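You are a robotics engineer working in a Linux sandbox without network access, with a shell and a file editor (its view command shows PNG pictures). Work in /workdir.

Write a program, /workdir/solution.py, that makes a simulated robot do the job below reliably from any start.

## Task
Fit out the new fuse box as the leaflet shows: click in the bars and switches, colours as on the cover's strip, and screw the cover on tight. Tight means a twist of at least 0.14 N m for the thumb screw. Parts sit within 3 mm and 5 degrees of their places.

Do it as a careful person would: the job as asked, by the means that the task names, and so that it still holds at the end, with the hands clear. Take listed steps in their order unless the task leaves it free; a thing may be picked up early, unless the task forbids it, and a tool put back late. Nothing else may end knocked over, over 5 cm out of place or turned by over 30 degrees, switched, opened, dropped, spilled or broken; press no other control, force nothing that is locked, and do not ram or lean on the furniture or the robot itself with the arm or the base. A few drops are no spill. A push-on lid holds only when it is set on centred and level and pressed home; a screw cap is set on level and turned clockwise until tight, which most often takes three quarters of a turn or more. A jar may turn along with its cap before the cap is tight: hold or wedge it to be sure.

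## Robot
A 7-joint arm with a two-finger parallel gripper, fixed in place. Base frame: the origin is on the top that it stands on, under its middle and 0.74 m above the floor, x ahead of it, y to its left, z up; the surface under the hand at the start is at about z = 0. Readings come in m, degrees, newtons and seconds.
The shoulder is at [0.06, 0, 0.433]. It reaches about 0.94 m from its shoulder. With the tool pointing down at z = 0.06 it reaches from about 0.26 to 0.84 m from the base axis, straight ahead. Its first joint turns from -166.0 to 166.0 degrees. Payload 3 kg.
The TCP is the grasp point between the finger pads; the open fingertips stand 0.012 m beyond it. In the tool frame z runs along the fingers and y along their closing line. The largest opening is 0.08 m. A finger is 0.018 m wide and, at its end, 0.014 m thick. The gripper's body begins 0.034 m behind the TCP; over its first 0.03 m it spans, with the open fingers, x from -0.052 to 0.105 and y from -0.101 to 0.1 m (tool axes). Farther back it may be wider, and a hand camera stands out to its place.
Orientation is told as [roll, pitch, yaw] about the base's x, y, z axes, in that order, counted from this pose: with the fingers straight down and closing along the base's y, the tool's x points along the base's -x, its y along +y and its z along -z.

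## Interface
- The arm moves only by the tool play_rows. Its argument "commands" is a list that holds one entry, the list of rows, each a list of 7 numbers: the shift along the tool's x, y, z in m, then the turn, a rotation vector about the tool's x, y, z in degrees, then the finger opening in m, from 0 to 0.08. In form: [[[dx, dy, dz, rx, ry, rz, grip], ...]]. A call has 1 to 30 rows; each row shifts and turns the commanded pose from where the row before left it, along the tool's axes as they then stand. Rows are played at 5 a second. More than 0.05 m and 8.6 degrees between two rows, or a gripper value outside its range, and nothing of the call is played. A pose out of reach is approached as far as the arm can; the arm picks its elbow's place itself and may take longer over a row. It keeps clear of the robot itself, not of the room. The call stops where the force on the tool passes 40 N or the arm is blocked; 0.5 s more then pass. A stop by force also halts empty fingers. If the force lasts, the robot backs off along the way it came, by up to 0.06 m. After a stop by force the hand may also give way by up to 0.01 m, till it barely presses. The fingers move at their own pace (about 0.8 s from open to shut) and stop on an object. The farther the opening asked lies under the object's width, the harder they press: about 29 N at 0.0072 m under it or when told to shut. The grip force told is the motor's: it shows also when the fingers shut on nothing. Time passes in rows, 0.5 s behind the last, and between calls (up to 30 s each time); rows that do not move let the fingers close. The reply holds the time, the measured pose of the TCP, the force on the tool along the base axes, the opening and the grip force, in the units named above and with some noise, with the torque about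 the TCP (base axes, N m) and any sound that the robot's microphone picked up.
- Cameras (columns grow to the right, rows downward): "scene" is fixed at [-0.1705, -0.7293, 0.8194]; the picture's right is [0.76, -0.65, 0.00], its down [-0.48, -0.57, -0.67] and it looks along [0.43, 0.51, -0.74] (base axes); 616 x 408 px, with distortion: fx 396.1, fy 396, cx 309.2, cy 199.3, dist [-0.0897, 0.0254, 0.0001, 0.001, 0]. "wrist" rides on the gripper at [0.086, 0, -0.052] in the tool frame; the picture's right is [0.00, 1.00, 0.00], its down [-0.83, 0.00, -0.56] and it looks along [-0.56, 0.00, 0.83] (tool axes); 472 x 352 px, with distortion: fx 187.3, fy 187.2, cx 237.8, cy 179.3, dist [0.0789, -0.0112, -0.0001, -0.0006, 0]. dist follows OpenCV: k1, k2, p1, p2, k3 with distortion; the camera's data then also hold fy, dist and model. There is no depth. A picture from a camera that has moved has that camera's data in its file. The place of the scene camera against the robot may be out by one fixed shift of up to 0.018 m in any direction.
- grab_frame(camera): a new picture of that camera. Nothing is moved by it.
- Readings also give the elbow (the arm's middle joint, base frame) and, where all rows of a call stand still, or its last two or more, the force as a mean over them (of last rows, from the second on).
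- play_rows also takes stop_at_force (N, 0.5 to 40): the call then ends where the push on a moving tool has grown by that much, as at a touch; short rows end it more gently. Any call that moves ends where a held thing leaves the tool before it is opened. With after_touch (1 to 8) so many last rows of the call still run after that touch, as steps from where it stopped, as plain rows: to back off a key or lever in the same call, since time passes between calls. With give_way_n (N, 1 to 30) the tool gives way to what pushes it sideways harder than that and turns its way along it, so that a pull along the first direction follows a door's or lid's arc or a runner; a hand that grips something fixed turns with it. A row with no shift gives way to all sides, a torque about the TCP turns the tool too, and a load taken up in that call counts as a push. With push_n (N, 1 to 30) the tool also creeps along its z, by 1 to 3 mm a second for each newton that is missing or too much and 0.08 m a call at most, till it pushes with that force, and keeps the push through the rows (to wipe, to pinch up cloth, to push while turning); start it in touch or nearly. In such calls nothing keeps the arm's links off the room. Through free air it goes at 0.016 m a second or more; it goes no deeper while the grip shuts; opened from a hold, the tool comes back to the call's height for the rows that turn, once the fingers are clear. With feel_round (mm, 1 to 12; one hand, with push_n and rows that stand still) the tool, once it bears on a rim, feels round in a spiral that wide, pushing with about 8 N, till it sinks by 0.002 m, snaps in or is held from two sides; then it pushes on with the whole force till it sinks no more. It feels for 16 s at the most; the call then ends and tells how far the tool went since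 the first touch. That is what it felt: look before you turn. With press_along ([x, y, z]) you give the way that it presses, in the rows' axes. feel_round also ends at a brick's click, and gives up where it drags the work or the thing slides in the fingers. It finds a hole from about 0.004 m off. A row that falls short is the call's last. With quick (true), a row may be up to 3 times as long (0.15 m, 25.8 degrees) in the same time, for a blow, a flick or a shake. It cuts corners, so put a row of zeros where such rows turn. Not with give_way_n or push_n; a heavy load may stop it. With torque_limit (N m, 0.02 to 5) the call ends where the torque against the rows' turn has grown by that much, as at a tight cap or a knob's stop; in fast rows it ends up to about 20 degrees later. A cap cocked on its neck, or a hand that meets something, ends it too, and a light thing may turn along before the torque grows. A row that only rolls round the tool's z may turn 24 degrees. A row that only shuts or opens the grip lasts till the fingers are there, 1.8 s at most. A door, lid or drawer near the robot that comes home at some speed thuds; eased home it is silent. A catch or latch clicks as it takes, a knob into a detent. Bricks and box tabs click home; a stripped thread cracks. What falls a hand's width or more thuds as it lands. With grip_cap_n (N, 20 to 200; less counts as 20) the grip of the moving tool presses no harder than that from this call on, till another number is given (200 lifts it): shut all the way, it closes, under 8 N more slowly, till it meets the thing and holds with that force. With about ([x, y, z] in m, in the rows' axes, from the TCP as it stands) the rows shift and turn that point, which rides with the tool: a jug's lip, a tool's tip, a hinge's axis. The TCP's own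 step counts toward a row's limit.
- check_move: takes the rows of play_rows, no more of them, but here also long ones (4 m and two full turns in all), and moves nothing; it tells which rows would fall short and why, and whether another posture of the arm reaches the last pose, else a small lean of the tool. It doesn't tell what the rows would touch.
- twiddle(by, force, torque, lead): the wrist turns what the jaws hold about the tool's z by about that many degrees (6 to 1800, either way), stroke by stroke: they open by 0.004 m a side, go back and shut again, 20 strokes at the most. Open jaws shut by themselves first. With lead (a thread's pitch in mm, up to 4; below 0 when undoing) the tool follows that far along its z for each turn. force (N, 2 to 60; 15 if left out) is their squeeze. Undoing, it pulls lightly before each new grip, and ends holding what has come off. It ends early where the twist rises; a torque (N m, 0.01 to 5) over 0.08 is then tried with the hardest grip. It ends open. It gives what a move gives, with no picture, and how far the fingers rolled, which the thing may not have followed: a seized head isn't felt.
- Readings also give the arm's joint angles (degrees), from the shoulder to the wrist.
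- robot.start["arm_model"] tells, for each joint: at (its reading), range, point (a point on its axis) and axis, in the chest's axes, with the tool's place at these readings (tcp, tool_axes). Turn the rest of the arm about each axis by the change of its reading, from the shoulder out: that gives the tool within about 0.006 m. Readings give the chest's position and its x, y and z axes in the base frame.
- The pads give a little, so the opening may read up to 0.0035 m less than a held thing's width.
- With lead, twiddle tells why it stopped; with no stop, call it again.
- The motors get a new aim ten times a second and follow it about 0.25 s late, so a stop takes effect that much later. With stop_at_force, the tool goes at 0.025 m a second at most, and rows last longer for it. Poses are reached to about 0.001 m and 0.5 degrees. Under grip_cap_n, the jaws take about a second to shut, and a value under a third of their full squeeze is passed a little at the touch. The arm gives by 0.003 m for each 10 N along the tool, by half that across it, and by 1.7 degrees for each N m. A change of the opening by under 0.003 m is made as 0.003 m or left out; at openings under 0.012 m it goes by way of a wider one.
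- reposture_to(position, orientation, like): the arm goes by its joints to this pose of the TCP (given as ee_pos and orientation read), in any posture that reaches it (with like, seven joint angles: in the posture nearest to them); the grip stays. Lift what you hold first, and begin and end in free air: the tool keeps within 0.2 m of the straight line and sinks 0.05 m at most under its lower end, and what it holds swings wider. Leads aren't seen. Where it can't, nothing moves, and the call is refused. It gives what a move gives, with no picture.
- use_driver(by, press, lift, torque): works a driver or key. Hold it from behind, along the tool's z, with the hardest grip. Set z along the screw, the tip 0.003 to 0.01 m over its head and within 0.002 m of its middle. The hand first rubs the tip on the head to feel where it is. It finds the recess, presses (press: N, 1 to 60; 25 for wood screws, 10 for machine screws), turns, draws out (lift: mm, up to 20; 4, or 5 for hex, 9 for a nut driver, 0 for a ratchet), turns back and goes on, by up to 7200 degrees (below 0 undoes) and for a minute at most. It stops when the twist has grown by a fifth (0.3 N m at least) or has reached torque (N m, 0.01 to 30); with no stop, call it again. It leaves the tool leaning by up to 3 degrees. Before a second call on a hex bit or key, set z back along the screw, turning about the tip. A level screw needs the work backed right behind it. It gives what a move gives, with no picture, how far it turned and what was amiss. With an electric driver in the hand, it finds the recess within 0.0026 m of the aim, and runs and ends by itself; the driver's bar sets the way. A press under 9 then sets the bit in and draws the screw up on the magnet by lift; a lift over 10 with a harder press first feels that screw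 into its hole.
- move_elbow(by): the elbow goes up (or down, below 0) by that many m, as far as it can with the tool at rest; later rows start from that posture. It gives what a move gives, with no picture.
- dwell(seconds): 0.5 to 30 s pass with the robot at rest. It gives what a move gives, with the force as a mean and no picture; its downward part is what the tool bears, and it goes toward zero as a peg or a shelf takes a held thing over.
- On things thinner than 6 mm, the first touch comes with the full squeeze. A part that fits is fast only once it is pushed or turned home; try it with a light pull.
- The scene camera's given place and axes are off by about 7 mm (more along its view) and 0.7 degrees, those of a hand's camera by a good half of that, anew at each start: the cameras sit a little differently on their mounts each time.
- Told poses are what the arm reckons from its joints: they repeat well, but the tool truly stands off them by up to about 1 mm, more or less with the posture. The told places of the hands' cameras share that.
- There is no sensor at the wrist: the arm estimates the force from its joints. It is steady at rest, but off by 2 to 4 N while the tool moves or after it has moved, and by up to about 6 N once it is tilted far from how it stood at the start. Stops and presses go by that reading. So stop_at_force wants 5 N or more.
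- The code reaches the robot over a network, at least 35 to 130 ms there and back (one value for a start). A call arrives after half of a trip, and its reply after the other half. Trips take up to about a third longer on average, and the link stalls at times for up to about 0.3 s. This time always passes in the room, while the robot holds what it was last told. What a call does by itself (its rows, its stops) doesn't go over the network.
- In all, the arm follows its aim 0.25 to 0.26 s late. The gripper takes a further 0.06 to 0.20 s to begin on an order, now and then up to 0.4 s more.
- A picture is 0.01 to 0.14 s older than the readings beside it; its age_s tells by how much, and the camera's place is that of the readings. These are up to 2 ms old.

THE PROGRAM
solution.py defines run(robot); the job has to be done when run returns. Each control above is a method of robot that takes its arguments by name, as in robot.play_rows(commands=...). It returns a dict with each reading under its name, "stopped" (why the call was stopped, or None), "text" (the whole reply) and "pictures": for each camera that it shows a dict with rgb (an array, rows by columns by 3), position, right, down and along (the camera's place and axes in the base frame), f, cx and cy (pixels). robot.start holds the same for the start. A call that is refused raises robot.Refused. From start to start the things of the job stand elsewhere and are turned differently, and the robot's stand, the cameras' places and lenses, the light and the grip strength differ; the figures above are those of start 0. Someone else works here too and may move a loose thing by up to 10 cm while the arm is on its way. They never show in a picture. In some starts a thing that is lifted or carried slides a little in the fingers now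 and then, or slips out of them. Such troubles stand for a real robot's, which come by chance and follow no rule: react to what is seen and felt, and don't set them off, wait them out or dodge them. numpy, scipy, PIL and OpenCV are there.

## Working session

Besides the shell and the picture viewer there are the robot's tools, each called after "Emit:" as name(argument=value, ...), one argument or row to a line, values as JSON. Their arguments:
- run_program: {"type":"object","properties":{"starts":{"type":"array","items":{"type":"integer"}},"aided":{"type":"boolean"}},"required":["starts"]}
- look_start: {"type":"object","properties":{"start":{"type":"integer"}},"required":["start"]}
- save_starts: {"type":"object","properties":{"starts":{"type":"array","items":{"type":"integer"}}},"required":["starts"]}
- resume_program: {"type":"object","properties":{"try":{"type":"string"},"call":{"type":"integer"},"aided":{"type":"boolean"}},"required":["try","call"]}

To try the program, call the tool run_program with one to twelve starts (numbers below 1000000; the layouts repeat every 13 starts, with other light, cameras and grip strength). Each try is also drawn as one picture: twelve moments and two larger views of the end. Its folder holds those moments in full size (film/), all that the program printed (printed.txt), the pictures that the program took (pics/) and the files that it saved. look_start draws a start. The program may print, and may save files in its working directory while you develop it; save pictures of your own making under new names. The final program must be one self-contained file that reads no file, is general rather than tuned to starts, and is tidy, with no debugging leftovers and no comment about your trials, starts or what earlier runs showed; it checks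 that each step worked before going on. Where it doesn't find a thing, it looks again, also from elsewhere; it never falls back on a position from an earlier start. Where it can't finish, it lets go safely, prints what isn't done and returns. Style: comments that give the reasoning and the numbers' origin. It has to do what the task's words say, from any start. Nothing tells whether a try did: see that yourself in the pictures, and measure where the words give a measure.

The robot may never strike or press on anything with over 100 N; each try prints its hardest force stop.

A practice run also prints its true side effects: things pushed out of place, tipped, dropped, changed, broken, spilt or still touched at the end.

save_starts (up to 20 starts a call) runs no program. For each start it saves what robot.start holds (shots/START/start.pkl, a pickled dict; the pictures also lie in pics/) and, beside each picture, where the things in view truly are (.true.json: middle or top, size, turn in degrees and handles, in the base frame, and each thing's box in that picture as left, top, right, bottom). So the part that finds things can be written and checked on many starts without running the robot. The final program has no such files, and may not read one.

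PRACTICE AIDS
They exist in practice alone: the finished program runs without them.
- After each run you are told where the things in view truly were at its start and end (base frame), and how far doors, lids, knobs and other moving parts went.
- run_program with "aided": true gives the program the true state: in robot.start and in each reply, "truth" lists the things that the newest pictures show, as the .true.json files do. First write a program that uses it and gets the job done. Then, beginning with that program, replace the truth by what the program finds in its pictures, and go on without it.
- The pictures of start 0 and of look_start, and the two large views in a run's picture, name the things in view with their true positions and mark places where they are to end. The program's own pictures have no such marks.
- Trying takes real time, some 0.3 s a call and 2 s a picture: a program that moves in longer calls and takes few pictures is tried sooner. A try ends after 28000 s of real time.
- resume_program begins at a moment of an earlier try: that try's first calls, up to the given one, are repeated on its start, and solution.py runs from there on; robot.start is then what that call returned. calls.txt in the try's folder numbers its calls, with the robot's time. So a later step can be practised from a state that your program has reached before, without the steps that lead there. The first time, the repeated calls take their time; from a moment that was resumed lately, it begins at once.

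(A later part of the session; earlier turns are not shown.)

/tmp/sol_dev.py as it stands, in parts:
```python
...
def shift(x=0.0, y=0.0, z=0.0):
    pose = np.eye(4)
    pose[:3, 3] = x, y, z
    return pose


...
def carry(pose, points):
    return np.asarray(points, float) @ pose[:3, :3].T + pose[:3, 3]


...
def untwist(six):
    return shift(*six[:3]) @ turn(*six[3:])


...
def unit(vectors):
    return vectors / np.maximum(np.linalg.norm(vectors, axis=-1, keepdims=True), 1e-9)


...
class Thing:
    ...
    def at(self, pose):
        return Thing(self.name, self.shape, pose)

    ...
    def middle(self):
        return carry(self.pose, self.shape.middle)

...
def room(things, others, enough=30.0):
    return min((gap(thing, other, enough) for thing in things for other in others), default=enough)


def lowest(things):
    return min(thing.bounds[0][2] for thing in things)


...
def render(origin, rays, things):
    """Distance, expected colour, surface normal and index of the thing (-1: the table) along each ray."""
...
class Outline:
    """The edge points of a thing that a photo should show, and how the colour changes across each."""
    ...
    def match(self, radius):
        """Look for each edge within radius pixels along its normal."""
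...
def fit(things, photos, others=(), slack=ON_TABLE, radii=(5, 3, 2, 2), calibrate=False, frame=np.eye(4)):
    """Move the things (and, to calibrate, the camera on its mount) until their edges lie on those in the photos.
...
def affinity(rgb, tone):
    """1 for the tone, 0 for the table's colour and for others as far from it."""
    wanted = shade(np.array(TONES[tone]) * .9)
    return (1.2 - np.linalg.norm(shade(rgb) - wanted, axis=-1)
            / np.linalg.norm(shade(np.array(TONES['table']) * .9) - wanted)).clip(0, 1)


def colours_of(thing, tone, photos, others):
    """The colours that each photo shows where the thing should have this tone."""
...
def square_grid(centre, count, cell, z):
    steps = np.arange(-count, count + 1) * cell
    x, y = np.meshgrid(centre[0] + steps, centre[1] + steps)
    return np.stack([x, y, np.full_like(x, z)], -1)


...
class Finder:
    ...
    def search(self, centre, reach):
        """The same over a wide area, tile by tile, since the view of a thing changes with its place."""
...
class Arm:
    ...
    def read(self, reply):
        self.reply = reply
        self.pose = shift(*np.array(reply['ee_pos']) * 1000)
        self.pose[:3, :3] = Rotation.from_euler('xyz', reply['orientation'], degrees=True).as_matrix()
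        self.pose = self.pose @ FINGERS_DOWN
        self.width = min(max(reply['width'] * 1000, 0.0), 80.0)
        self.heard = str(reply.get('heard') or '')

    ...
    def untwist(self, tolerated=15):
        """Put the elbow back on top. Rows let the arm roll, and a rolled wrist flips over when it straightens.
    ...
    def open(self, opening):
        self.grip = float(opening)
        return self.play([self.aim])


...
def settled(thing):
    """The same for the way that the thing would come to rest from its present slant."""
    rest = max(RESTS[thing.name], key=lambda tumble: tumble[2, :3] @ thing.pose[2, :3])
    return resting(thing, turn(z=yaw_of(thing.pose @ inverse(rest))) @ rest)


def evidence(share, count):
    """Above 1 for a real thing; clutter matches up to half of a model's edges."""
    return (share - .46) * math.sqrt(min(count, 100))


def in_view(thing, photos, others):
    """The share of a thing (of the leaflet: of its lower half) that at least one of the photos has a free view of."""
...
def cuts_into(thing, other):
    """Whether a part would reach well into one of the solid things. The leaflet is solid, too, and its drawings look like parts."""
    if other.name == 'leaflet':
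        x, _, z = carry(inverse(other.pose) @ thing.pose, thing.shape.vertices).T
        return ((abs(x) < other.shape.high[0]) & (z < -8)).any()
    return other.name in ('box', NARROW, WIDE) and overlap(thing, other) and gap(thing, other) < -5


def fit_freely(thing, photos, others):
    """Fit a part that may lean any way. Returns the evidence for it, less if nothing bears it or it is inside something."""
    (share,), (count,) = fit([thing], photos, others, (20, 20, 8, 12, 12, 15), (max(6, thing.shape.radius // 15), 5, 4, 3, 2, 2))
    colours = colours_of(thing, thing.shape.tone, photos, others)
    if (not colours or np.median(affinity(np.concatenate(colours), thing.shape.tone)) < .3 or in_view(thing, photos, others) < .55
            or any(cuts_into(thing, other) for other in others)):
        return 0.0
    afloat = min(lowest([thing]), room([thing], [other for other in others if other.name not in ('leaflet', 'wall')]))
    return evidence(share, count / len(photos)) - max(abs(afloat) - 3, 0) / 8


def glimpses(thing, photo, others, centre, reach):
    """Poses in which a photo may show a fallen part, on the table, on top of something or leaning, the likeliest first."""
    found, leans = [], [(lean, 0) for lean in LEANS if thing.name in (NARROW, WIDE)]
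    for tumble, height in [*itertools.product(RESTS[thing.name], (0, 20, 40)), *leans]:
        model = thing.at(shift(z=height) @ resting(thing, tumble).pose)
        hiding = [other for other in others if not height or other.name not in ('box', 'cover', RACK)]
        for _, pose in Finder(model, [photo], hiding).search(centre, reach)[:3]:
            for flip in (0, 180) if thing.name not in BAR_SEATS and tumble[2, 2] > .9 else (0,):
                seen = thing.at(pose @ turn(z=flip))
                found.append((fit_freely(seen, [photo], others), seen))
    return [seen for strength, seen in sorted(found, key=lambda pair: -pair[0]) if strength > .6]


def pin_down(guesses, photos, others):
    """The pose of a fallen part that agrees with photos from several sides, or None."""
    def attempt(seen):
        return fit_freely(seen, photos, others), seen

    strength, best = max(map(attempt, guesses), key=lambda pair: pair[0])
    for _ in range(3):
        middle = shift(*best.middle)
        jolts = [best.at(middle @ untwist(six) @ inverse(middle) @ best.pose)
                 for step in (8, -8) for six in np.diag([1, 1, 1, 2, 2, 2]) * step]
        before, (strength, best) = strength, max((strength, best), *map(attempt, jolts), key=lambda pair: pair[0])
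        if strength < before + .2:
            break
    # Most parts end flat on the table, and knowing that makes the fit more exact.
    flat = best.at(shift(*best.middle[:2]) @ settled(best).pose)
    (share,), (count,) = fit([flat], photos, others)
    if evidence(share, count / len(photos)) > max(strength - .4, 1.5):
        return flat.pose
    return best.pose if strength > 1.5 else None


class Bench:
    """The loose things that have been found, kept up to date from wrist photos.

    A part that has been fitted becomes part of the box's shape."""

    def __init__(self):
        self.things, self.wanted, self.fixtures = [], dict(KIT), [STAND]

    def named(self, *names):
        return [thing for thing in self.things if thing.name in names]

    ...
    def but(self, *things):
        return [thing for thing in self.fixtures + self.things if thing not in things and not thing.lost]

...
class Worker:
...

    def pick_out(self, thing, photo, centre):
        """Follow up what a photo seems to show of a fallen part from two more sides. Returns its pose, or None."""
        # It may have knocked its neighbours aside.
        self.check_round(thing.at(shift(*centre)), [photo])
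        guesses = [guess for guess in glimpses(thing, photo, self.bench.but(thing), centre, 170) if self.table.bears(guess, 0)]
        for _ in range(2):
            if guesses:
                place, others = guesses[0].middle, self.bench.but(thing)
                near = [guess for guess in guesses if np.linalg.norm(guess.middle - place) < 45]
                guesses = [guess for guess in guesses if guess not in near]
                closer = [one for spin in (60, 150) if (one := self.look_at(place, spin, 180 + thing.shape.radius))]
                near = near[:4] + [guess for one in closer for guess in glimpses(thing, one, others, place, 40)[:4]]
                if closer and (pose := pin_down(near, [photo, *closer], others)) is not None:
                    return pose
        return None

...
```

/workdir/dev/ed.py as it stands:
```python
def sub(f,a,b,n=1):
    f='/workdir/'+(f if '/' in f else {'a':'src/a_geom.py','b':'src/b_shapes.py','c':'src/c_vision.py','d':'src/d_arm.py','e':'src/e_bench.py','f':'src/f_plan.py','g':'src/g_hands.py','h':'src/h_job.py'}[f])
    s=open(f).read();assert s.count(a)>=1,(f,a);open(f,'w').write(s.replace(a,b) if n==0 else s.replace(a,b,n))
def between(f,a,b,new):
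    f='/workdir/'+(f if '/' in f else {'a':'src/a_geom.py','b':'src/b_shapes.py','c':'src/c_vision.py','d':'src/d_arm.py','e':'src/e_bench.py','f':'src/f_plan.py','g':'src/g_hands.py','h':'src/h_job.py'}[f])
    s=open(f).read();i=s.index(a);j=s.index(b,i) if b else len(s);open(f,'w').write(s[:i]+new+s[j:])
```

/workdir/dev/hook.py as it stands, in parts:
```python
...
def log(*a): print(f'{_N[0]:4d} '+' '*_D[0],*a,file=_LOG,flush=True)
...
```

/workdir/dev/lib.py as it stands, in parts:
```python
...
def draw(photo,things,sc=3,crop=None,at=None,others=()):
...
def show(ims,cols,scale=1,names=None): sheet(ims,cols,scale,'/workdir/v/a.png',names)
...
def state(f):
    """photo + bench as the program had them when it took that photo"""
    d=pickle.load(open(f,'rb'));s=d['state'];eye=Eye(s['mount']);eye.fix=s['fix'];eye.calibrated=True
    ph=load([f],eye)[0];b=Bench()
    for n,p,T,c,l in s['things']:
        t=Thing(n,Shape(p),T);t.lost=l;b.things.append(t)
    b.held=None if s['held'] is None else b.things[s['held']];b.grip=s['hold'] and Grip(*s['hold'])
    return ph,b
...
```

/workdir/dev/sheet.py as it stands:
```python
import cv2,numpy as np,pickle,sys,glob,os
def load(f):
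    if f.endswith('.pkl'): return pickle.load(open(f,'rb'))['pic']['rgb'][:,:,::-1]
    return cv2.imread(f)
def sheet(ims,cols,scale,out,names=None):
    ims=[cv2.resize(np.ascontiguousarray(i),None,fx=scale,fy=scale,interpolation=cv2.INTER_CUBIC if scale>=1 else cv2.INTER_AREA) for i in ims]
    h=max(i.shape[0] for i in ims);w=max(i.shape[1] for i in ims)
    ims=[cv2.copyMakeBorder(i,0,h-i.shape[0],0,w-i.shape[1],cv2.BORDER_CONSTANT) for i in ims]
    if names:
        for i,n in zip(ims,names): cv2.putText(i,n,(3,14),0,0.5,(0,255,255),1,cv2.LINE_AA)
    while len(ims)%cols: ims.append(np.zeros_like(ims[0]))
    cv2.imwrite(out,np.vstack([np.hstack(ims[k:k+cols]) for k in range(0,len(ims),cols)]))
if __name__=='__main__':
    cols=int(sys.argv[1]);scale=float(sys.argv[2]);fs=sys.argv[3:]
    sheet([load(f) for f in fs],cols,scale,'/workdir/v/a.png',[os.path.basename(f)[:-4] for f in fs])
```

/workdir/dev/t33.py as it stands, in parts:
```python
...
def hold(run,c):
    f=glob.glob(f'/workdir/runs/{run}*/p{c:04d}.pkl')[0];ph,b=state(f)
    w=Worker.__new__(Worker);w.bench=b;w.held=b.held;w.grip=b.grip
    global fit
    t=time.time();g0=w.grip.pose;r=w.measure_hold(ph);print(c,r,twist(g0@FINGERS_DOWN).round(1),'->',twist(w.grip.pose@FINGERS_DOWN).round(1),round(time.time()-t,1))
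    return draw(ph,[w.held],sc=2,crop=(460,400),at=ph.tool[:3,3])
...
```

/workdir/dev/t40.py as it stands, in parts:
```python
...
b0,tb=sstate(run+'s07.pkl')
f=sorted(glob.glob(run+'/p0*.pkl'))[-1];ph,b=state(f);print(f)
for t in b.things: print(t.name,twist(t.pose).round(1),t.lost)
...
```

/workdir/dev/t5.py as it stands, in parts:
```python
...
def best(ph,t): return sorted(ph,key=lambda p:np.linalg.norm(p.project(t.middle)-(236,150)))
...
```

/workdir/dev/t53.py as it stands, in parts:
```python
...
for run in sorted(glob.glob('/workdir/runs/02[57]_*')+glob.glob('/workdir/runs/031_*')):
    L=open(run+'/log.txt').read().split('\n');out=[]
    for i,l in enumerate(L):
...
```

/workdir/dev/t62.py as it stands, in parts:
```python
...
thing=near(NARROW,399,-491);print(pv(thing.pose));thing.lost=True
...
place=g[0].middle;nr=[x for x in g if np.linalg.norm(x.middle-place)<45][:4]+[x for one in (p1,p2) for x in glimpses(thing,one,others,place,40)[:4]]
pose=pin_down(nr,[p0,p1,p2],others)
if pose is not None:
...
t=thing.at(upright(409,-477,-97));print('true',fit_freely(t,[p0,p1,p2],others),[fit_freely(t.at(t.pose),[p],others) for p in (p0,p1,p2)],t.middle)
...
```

View /workdir/v/a.png

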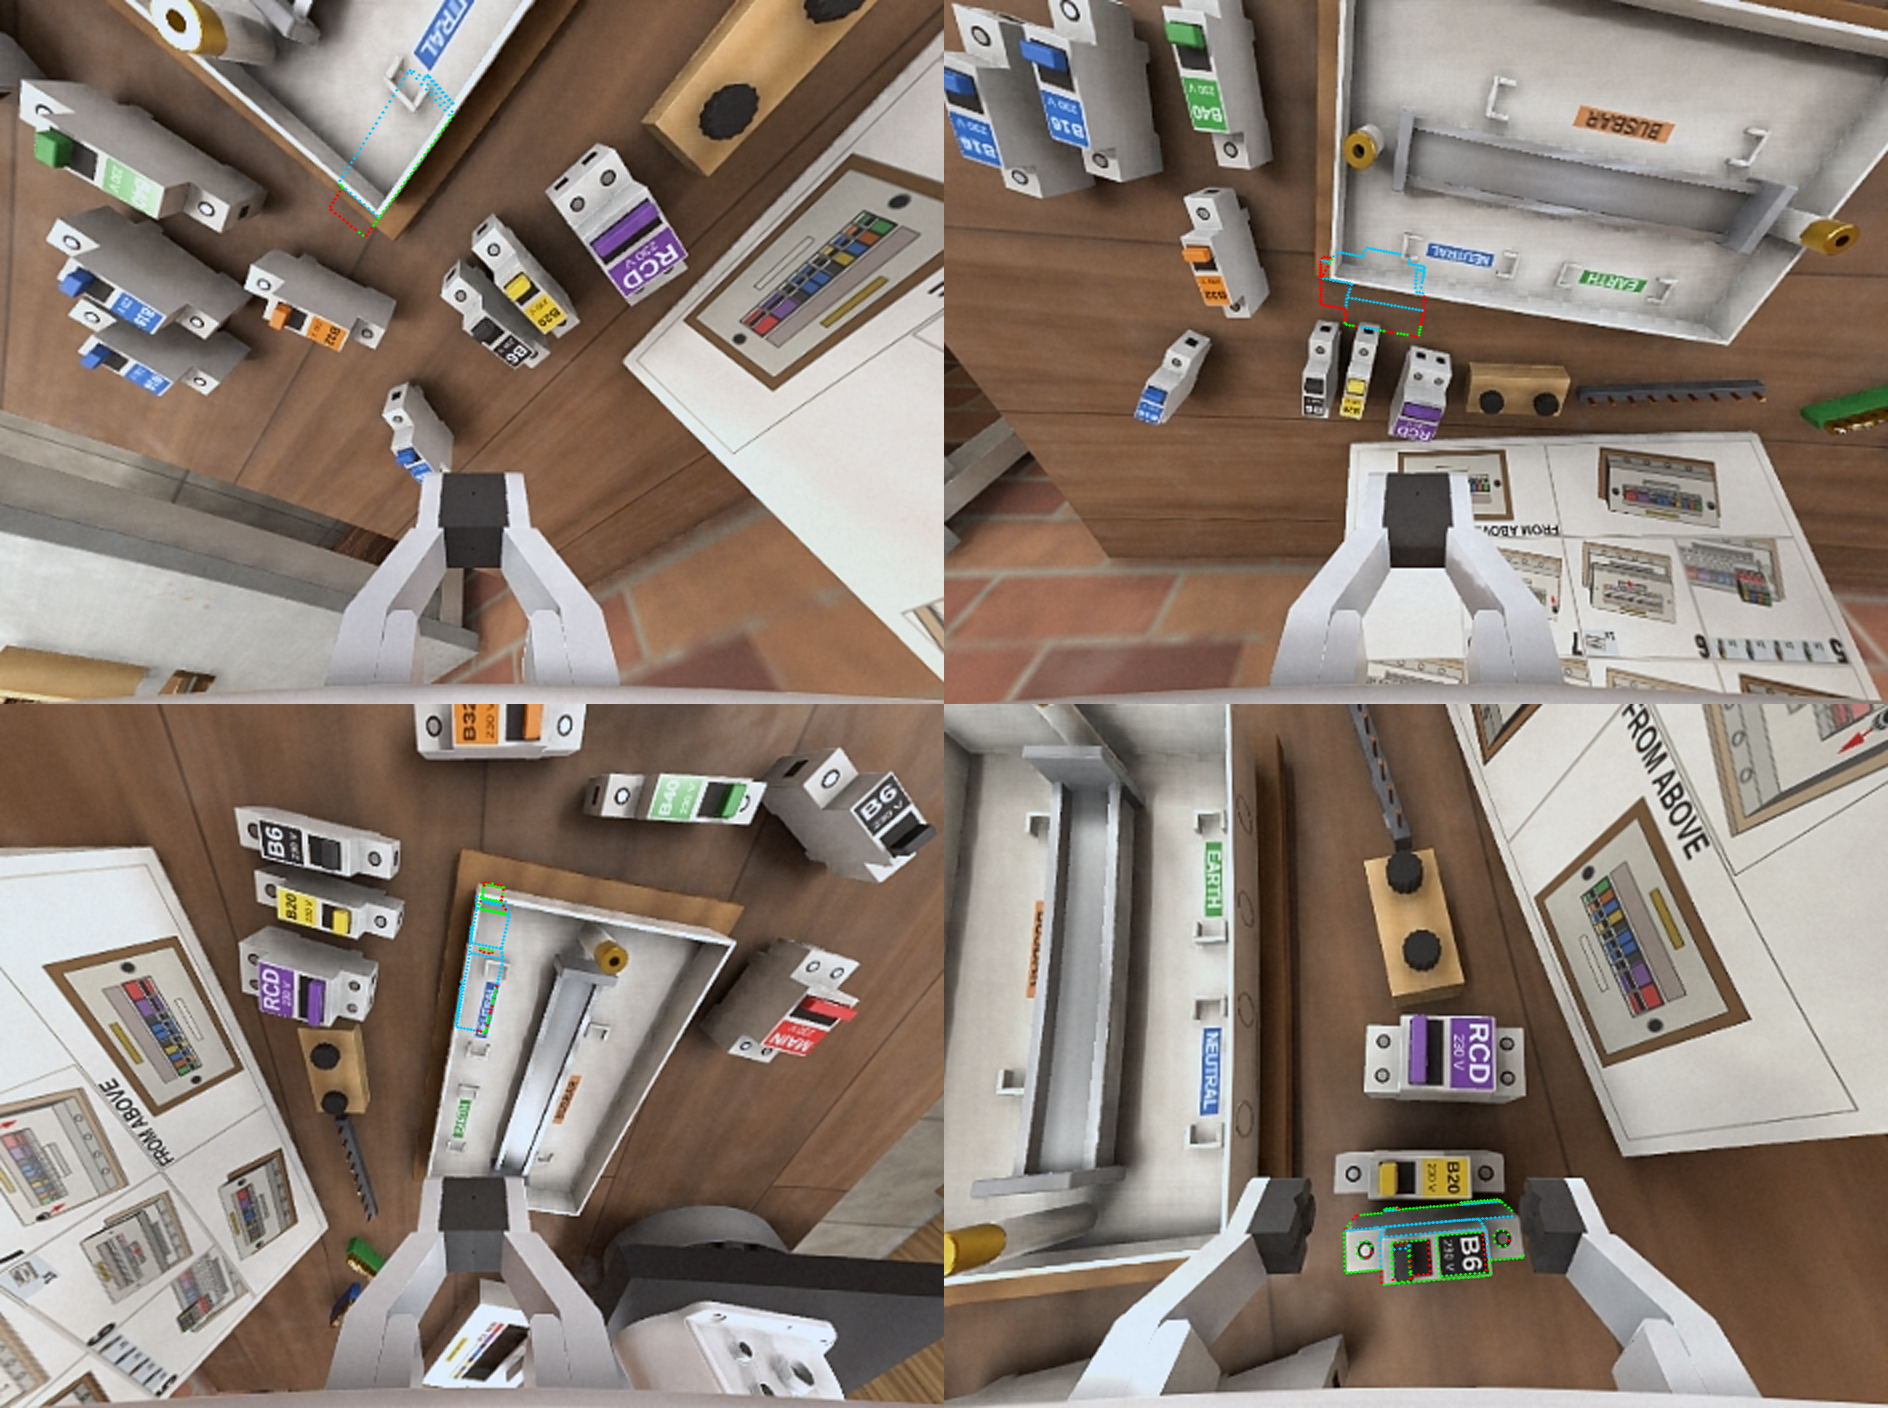

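```bash
cd /workdir/dev; cat > e_.py <<'EOF'
from ed import *
between('e','def fit_freely(','def glimpses(','''def credit(thing, photos, others):
    """The evidence for a fallen part, less if nothing bears it, and none if it is inside something.

    An edge counts for it only if it wouldn't be there without it: a white part can be made up from the box's edges."""
    colours = colours_of(thing, thing.shape.tone, photos, others)
    if (not colours or np.median(affinity(np.concatenate(colours), thing.shape.tone)) < .3 or in_view(thing, photos, others) < .55
            or any(cuts_into(thing, other) for other in others)):
        return 0.0
    hits = misses = 0
    for photo in photos:
        outline, origin = Outline(photo, thing, others), photo.pose[:3, 3]
        if len(outline.points):
            outline.match(2)
            rays, aside = unit(carry(thing.pose, outline.points) - origin), outline.across * 2 / photo.focal[0]
            left, right = (render(origin, unit(rays + side * aside), others)[1] for side in (-1, 1))
            met = outline.found & (abs(outline.offsets) < 1)
            hits += (outline.strong & met & (abs(left - right).max(1) < .2)).sum()
            misses += (outline.strong & ~met).sum()
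    afloat = min(lowest([thing]), room([thing], [other for other in others if other.name not in ('leaflet', 'wall')]))
    return evidence(hits / max(hits + misses, 1), (hits + misses) / len(photos)) - max(abs(afloat) - 3, 0) / 8


def fit_freely(thing, photos, others):
    """Fit a part that may lean any way, and tell its credit."""
    fit([thing], photos, others, (20, 20, 8, 12, 12, 15), (max(6, thing.shape.radius // 15), 5, 4, 3, 2, 2))
    return credit(thing, photos, others)


''')
sub('e','''    return [seen for strength, seen in sorted(found, key=lambda pair: -pair[0]) if strength > .6]
''','''    if np.linalg.norm((thing.middle - centre)[:2]) < reach:
        # Often it has only dropped back, and may be half hidden among its neighbours.
        for point in square_grid(thing.middle, 1, 14, 0).reshape(-1, 3):
            seen = thing.at(shift(*point) @ settled(thing).pose)
            found.append((fit_freely(seen, [photo], others), seen))
    return [seen for strength, seen in sorted(found, key=lambda pair: -pair[0]) if strength > .6]
''')
sub('e','"""The pose of a fallen part that agrees with photos from several sides, or None."""','"""The pose of a fallen part that agrees best with photos from several sides, after its credit."""')
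between('e','    (share,), (count,) = fit([flat], photos, others)','class Bench','''    fit([flat], photos, others)
    flat_strength = credit(flat, photos, others)
    return (flat_strength, flat.pose) if flat_strength > strength - .4 else (strength, best.pose)


''')
EOF
python e_.py; cat > t63.py <<'EOF'
"""replay logged pick_outs"""
from lib import *
import re
for run in sys.argv[1:]:
  for d in sorted(glob.glob(f'/workdir/runs/{run}*')):
    if not os.path.exists(d+'/log.txt'): continue
    L=open(d+'/log.txt').read().split('\n');prev=None
    for i,l in enumerate(L):
        m=re.match(r' *(\d+) +pick_out (.*?)@\[(.*?)\] +\[(.*?)\]',l)
        if not m: continue
        c0=int(m[1]);calls=[];old=None
        for k in L[i+1:]:
            if ' photo' in k: calls.append(int(k[:4]))
            if ' pin ' in k: old=k;break
            if 'pick_out' in k: break
        if not old or len(calls)<2: continue
        p0,b=state(f'{d}/p{c0:04d}.pkl');ps=[state(f'{d}/p{c:04d}.pkl') for c in calls[-2:]];b=ps[0][1];ps=[p for p,_ in ps]
        T=untwist(np.array(m[3].split(),float));thing=min(b.named(m[2]),key=lambda t:abs(t.pose-T).sum());thing.pose=T;others=b.but(thing)
        if prev is not None and np.linalg.norm(prev-T[:3,3])<6: continue
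        prev=T[:3,3];centre=np.array(m[4].split(),float);t0=time.process_time()
        g=glimpses(thing,p0,others,centre,170);t1=time.process_time()-t0
        place=np.array(re.search(r'pin \d+ \[(.*?)\]',old)[1].split(),float)
        near=[x for x in g if np.linalg.norm(x.middle-place)<45]
        rank=g.index(near[0]) if near else None
        near=near[:4]+[x for one in ps for x in glimpses(thing,one,others,place,40)[:4]]
        r=pin_down(near,[p0,*ps],others) if near else None
        print(d[-11:],c0,m[2],'rank',rank,f'{t1:.0f}s','first',g[0].middle.round() if g else None,'new',r and (round(float(r[0]),1),thing.at(r[1]).middle.round().tolist()),'OLD',old.split('->')[1].split('cpu')[0].replace('array','').replace('np.float64',''),flush=True)
EOF
sed -i 's/^pose=pin_down(nr,\[p0,p1,p2\],others)/s_,pose=pin_down(nr,[p0,p1,p2],others);print(s_)/' t62.py
export OMP_NUM_THREADS=1; (python t62.py | tail -12; timeout 520 python t63.py 040 031) > /tmp/o1 2>&1 & timeout 550 python t63.py 034; wait; cat /tmp/o1
```

```text
034_start63 360 breaker rank 0 21s first [732. 218.  34.] new (4.5, [732.0, 218.0, 35.0]) OLD  (([731.9, 217.8,  34.7]), [-0.0, -0.0, 1.0], (4.5)) 
034_start63 415 breaker rank 0 15s first [657. 299.  34.] new (5.1, [657.0, 299.0, 35.0]) OLD  (([657.4, 299.1,  34.7]), [0.0, -0.0, 1.0], (5.2)) 
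034_start63 521 breaker rank 0 15s first [673. 255.   8.] new (4.7, [673.0, 255.0, 9.0]) OLD  (([673. , 255.2,   8.8]), [-1.0, -0.0, -0.0], (4.5)) 
034_start63 538 breaker rank 0 15s first [737. 196.   8.] new (4.9, [737.0, 196.0, 9.0]) OLD  (([737.3, 195.9,   8.8]), [-1.0, -0.0, -0.0], (4.9)) 
034_start63 569 breaker rank 0 19s first [673. 255.   8.] new (4.2, [673.0, 255.0, 9.0]) OLD  (([673.1, 255.1,   8.8]), [-1.0, -0.0, -0.0], (4.2)) 
034_start63 597 breaker rank 0 24s first [648. 252.   8.] new (4.5, [648.0, 252.0, 9.0]) OLD  (([648.3, 252.4,   8.8]), [-1.0, 0.0, -0.0], (4.4)) 
034_start63 768 cover rank 0 2s first [-86. 248.  24.] new (4.9, [-86.0, 248.0, 24.0]) OLD  (([-86. , 248.2,  24.5]), [0.0, -0.0, 1.0], (5.0)) 
034_start64 410 breaker rank 0 19s first [672. 361.  34.] new (5.2, [672.0, 361.0, 35.0]) OLD  (([671.8, 360.7,  34.7]), [-0.0, 0.0, 1.0], (5.1)) 
034_start66 538 breaker rank 0 27s first [ 476. -434.   34.] new (5.2, [476.0, -434.0, 35.0]) OLD  (([ 476.2, -434.4,   34.7]), [0.0, -0.0, 1.0], (5.2)) 
034_start68 372 wide switch rank 0 25s first [ 436. -295.   31.] new (3.1, [436.0, -295.0, 31.0]) OLD  (([ 436.2, -294.9,   31.3]), [-0.94, 0.28, 0.18], (3.1)) 
034_start68 400 wide switch rank 0 20s first [ 452. -265.   17.] new (3.7, [452.0, -265.0, 18.0]) OLD  (([ 451.6, -265.2,   17.8]), [-1.0, -0.0, -0.0], (3.8)) 
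034_start68 471 wide switch rank 0 20s first [ 440. -179.   35.] new (5.1, [440.0, -179.0, 35.0]) OLD  (([ 440.3, -179.3,   34.7]), [0.0, 0.0, 1.0], (5.1)) 
034_start68 665 breaker rank 0 18s first [ 146. -549.   34.] new (5.1, [146.0, -549.0, 35.0]) OLD  (([ 145.8, -549. ,   34.7]), [-0.0, -0.0, 1.0], (4.9)) 
034_start70 120 wide switch rank 0 27s first [ 188. -389.   34.] new (4.7, [188.0, -389.0, 35.0]) OLD  (([ 188.2, -388.6,   34.7]), [0.0, 0.0, 1.0], (4.7)) 
breaker [ 234.55 -620.49   -0.   -104.84] True [ 235.67 -619.95   -0.   -105.46]
breaker [ 420.96 -601.47   -0.   -121.01] True [ 421.08 -601.26   -0.   -121.28]
wide switch [ 432. -392.    0. -103.] True [ 431.58 -391.98   -0.   -102.79]
breaker [ 308.97 -531.64   -0.    -86.85] True [ 309.71 -531.35   -0.    -86.57]
breaker [ 406.86 -444.22   -0.   -101.92] True [ 407.51 -444.16   -0.   -101.59]
breaker [ 209.56 -507.49   -0.    -91.32] True [ 210.49 -507.48   -0.    -90.74]
breaker [ 223. -575.    0. -103.] True [ 222.68 -573.8    -0.   -103.54]
[ 408.23 -476.62   33.92] [0.01 0.   1.  ] 4.97
[ 306.75 -417.45   52.47] [ 0.11 -0.99 -0.12] 0.0
4.733333333333333
pin [ 407.52 -476.25   34.75] [-0.  0.  1.] [ 407.52 -476.25   -0.    -97.02] 4.7351063829787226 30.0 False
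true 4.761702127659574 [np.float64(4.9709170342720626), np.float64(4.733333333333333), np.float64(4.756725146198829)] [ 407.75 -476.28   34.47]
040_start81 120 busbar rank 0 15s first [ 452. -170.    6.] new (4.2, [452.0, -170.0, 6.0]) OLD  (([ 452.2, -170.1,    6.3]), [-0.0, 1.0, -0.06], (4.6)) 
040_start81 146 busbar rank 0 16s first [ 471. -171.    6.] new (4.8, [471.0, -171.0, 6.0]) OLD  (([ 470.6, -170.7,    6.4]), [-0.01, 1.0, -0.08], (4.8)) 
040_start81 170 busbar rank 0 15s first [ 491. -171.    6.] new (4.3, [491.0, -171.0, 6.0]) OLD  (([ 491.4, -171.4,    6. ]), [-0.0, 1.0, -0.0], (4.6)) 
040_start81 254 busbar rank 0 12s first [ 485. -161.    6.] new (4.2, [486.0, -161.0, 6.0]) OLD  (([ 485.7, -161.2,    6. ]), [-0.0, 1.0, -0.0], (4.5)) 
040_start81 318 busbar rank None 17s first [430. 200.   5.] new None OLD  (([307.1, 273.9,  11.5]), [0.0, 0.0, -1.0], 0.0) 
040_start81 389 busbar rank None 18s first [428. 200.   7.] new None OLD  (([225.5, 271.2,  11.5]), [0.0, -0.0, -1.0], 0.0) 
040_start81 406 busbar rank 0 16s first [430. 206.   1.] new (4.6, [429.0, 200.0, 6.0]) OLD  (([429.3, 199.7,   6. ]), [0.0, 1.0, -0.0], (4.5)) 
040_start83 331 wide switch rank 0 23s first [ 429. -393.   34.] new (5.2, [429.0, -393.0, 35.0]) OLD  (([ 428.8, -393.1,   34.7]), [-0.0, 0.0, 1.0], (5.2)) 
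031_start51 404 breaker rank 0 20s first [678. 393.  34.] new (5.1, [678.0, 393.0, 35.0]) OLD  (([677.7, 392.8,  34.7]), [-0.0, 0.0, 1.0], (5.1)) 
031_start52 497 breaker rank 2 21s first [ 330. -743.   45.] new (0.4, [366.0, -740.0, 38.0]) OLD  None 
031_start53 429 breaker rank 0 18s first [ 223. -363.   34.] new (5.2, [223.0, -363.0, 35.0]) OLD  (([ 223.4, -362.8,   34.7]), [0.0, -0.0, 1.0], (5.1)) 
031_start55 124 busbar rank 0 10s first [ 489. -384.    6.] new (5.1, [489.0, -384.0, 6.0]) OLD  (([ 488.5, -383.8,    6. ]), [-0.0, 1.0, -0.0], (5.0)) 
031_start55 309 busbar rank 0 13s first [ 486. -361.   -0.] new (-0.1, [482.0, -359.0, 11.0]) OLD  (([ 481.5, -356.1,    6. ]), [-0.0, 1.0, -0.0], (4.8)) 
031_start56 257 wide switch rank 0 30s first [ 256. -242.   34.] new (5.3, [256.0, -242.0, 35.0]) OLD  (([ 256.2, -241.7,   34.7]), [0.0, 0.0, 1.0], (5.3)) 
031_start57 436 breaker rank 1 25s first [ 270. -556.   31.] new (0.7, [65.0, -798.0, 35.0]) OLD  None 
```

```bash
cd /workdir/dev; grep -n -A14 "^ 309 *pick_out" ../runs/031_start55/log.txt | cut -c1-160; cat > t64.py <<'EOF'
from lib import *
d='/workdir/runs/031_start55'
fs=[f for f in sorted(glob.glob(d+'/p0*.pkl')) if int(f[-8:-4])>=309][:3];print(fs)
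ps=[state(f) for f in fs];b=ps[1][1];ps=[p for p,_ in ps];thing=b.named('busbar')[0];others=b.but(thing)
import re
L=open(d+'/log.txt').read().split('\n');l=[x for x in L if 'found busbar' in x][-1];print(l)
t=thing.at(untwist(np.array(re.search(r'\[(.*?)\]',l)[1].split(),float)))
print(credit(t,ps,others),[credit(t,[p],others) for p in ps],[(o.name,cuts_into(t,o)) for o in others if cuts_into(t,o)],in_view(t,ps,others))
show([draw(p,[t],2,others=others) for p in ps],2,1)
for p in ps:
    print([(x.middle.round().tolist(),x.pose[2,:3].round(1).tolist(),round(credit(x,[p],others),1)) for x in glimpses(thing,p,others,t.middle,40)[:4]])
EOF
OMP_NUM_THREADS=1 python t64.py
```

```text
237: 309   pick_out busbar@[ 489.  -394.9    6.     3.  -125.9 -125.9]  [ 488.4 -383.4    0. ]
238- 309    refresh screw rack False [(0.3, 63)] moved [0. 0. 0. 0. 0. 0.]
239- 309    refresh thumb screw False [(0.25, 32)] moved [0. 0. 0. 0. 0. 0.]
240- 314    photo
241- 317    untwist [-67.6, 29.4, 25.5, 120.7, -21.5, 34.5, -136.8] -> [-43.2, 26.4, 1.6, 121.7, -1.4, 32.0, -150.5]
242- 320    photo
243- 320    pin 12 [ 481.6 -356.     5.4] -> (array([ 481.5, -356.1,    6. ]), [-0.0, 1.0, -0.0], np.float64(4.8)) cpu 209
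244- 320   found busbar@[ 488.7 -365.     6.    36.8 -104.9 -104.9]
245- 320  find_again thumb screw@[ 449.4 -295.6    8.    -0.    -0.   123. ]
246- 320   find_again screw rack@[ 463.5 -316.3   -0.     0.    -0.   123.3]
247- 323    untwist [-13.0, 14.7, -23.1, 141.5, 13.7, 25.3, -9.6] -> [-37.1, 13.4, -1.0, 141.8, 0.3, 24.7, -0.1]
248- 326    photo
249- 326    found screw rack@[ 425.6 -258.9   -0.    -0.    -0.   128.8]
250- 326   found thumb screw@[ 440.7 -277.1    8.    -0.    -0.   128.7]
251- 326  fit_bar busbar
['/workdir/runs/031_start55/p0309.pkl', '/workdir/runs/031_start55/p0314.pkl', '/workdir/runs/031_start55/p0320.pkl']
 320   found busbar@[ 488.7 -365.     6.    36.8 -104.9 -104.9]
0.0 [0.0, 0.0, 0.0] [('leaflet', np.True_)] 0.93
[([484.0, -356.0, 12.0], [-0.0, -0.1, -1.0], np.float64(2.9)), ([471.0, -346.0, 42.0], [-0.3, 0.9, -0.1], np.float64(0.7)), ([471.0, -346.0, 42.0], [0.3, -0.9, -0.1], np.float64(0.7))]
[([483.0, -361.0, 15.0], [0.0, -0.2, -1.0], np.float64(3.6)), ([478.0, -355.0, 24.0], [-0.2, 1.0, -0.1], np.float64(1.7)), ([478.0, -355.0, 24.0], [0.2, -1.0, -0.1], np.float64(1.7)), ([481.0, -355.0, 13.0], [-0.2, 1.0, -0.0], np.float64(1.4))]
[]
```

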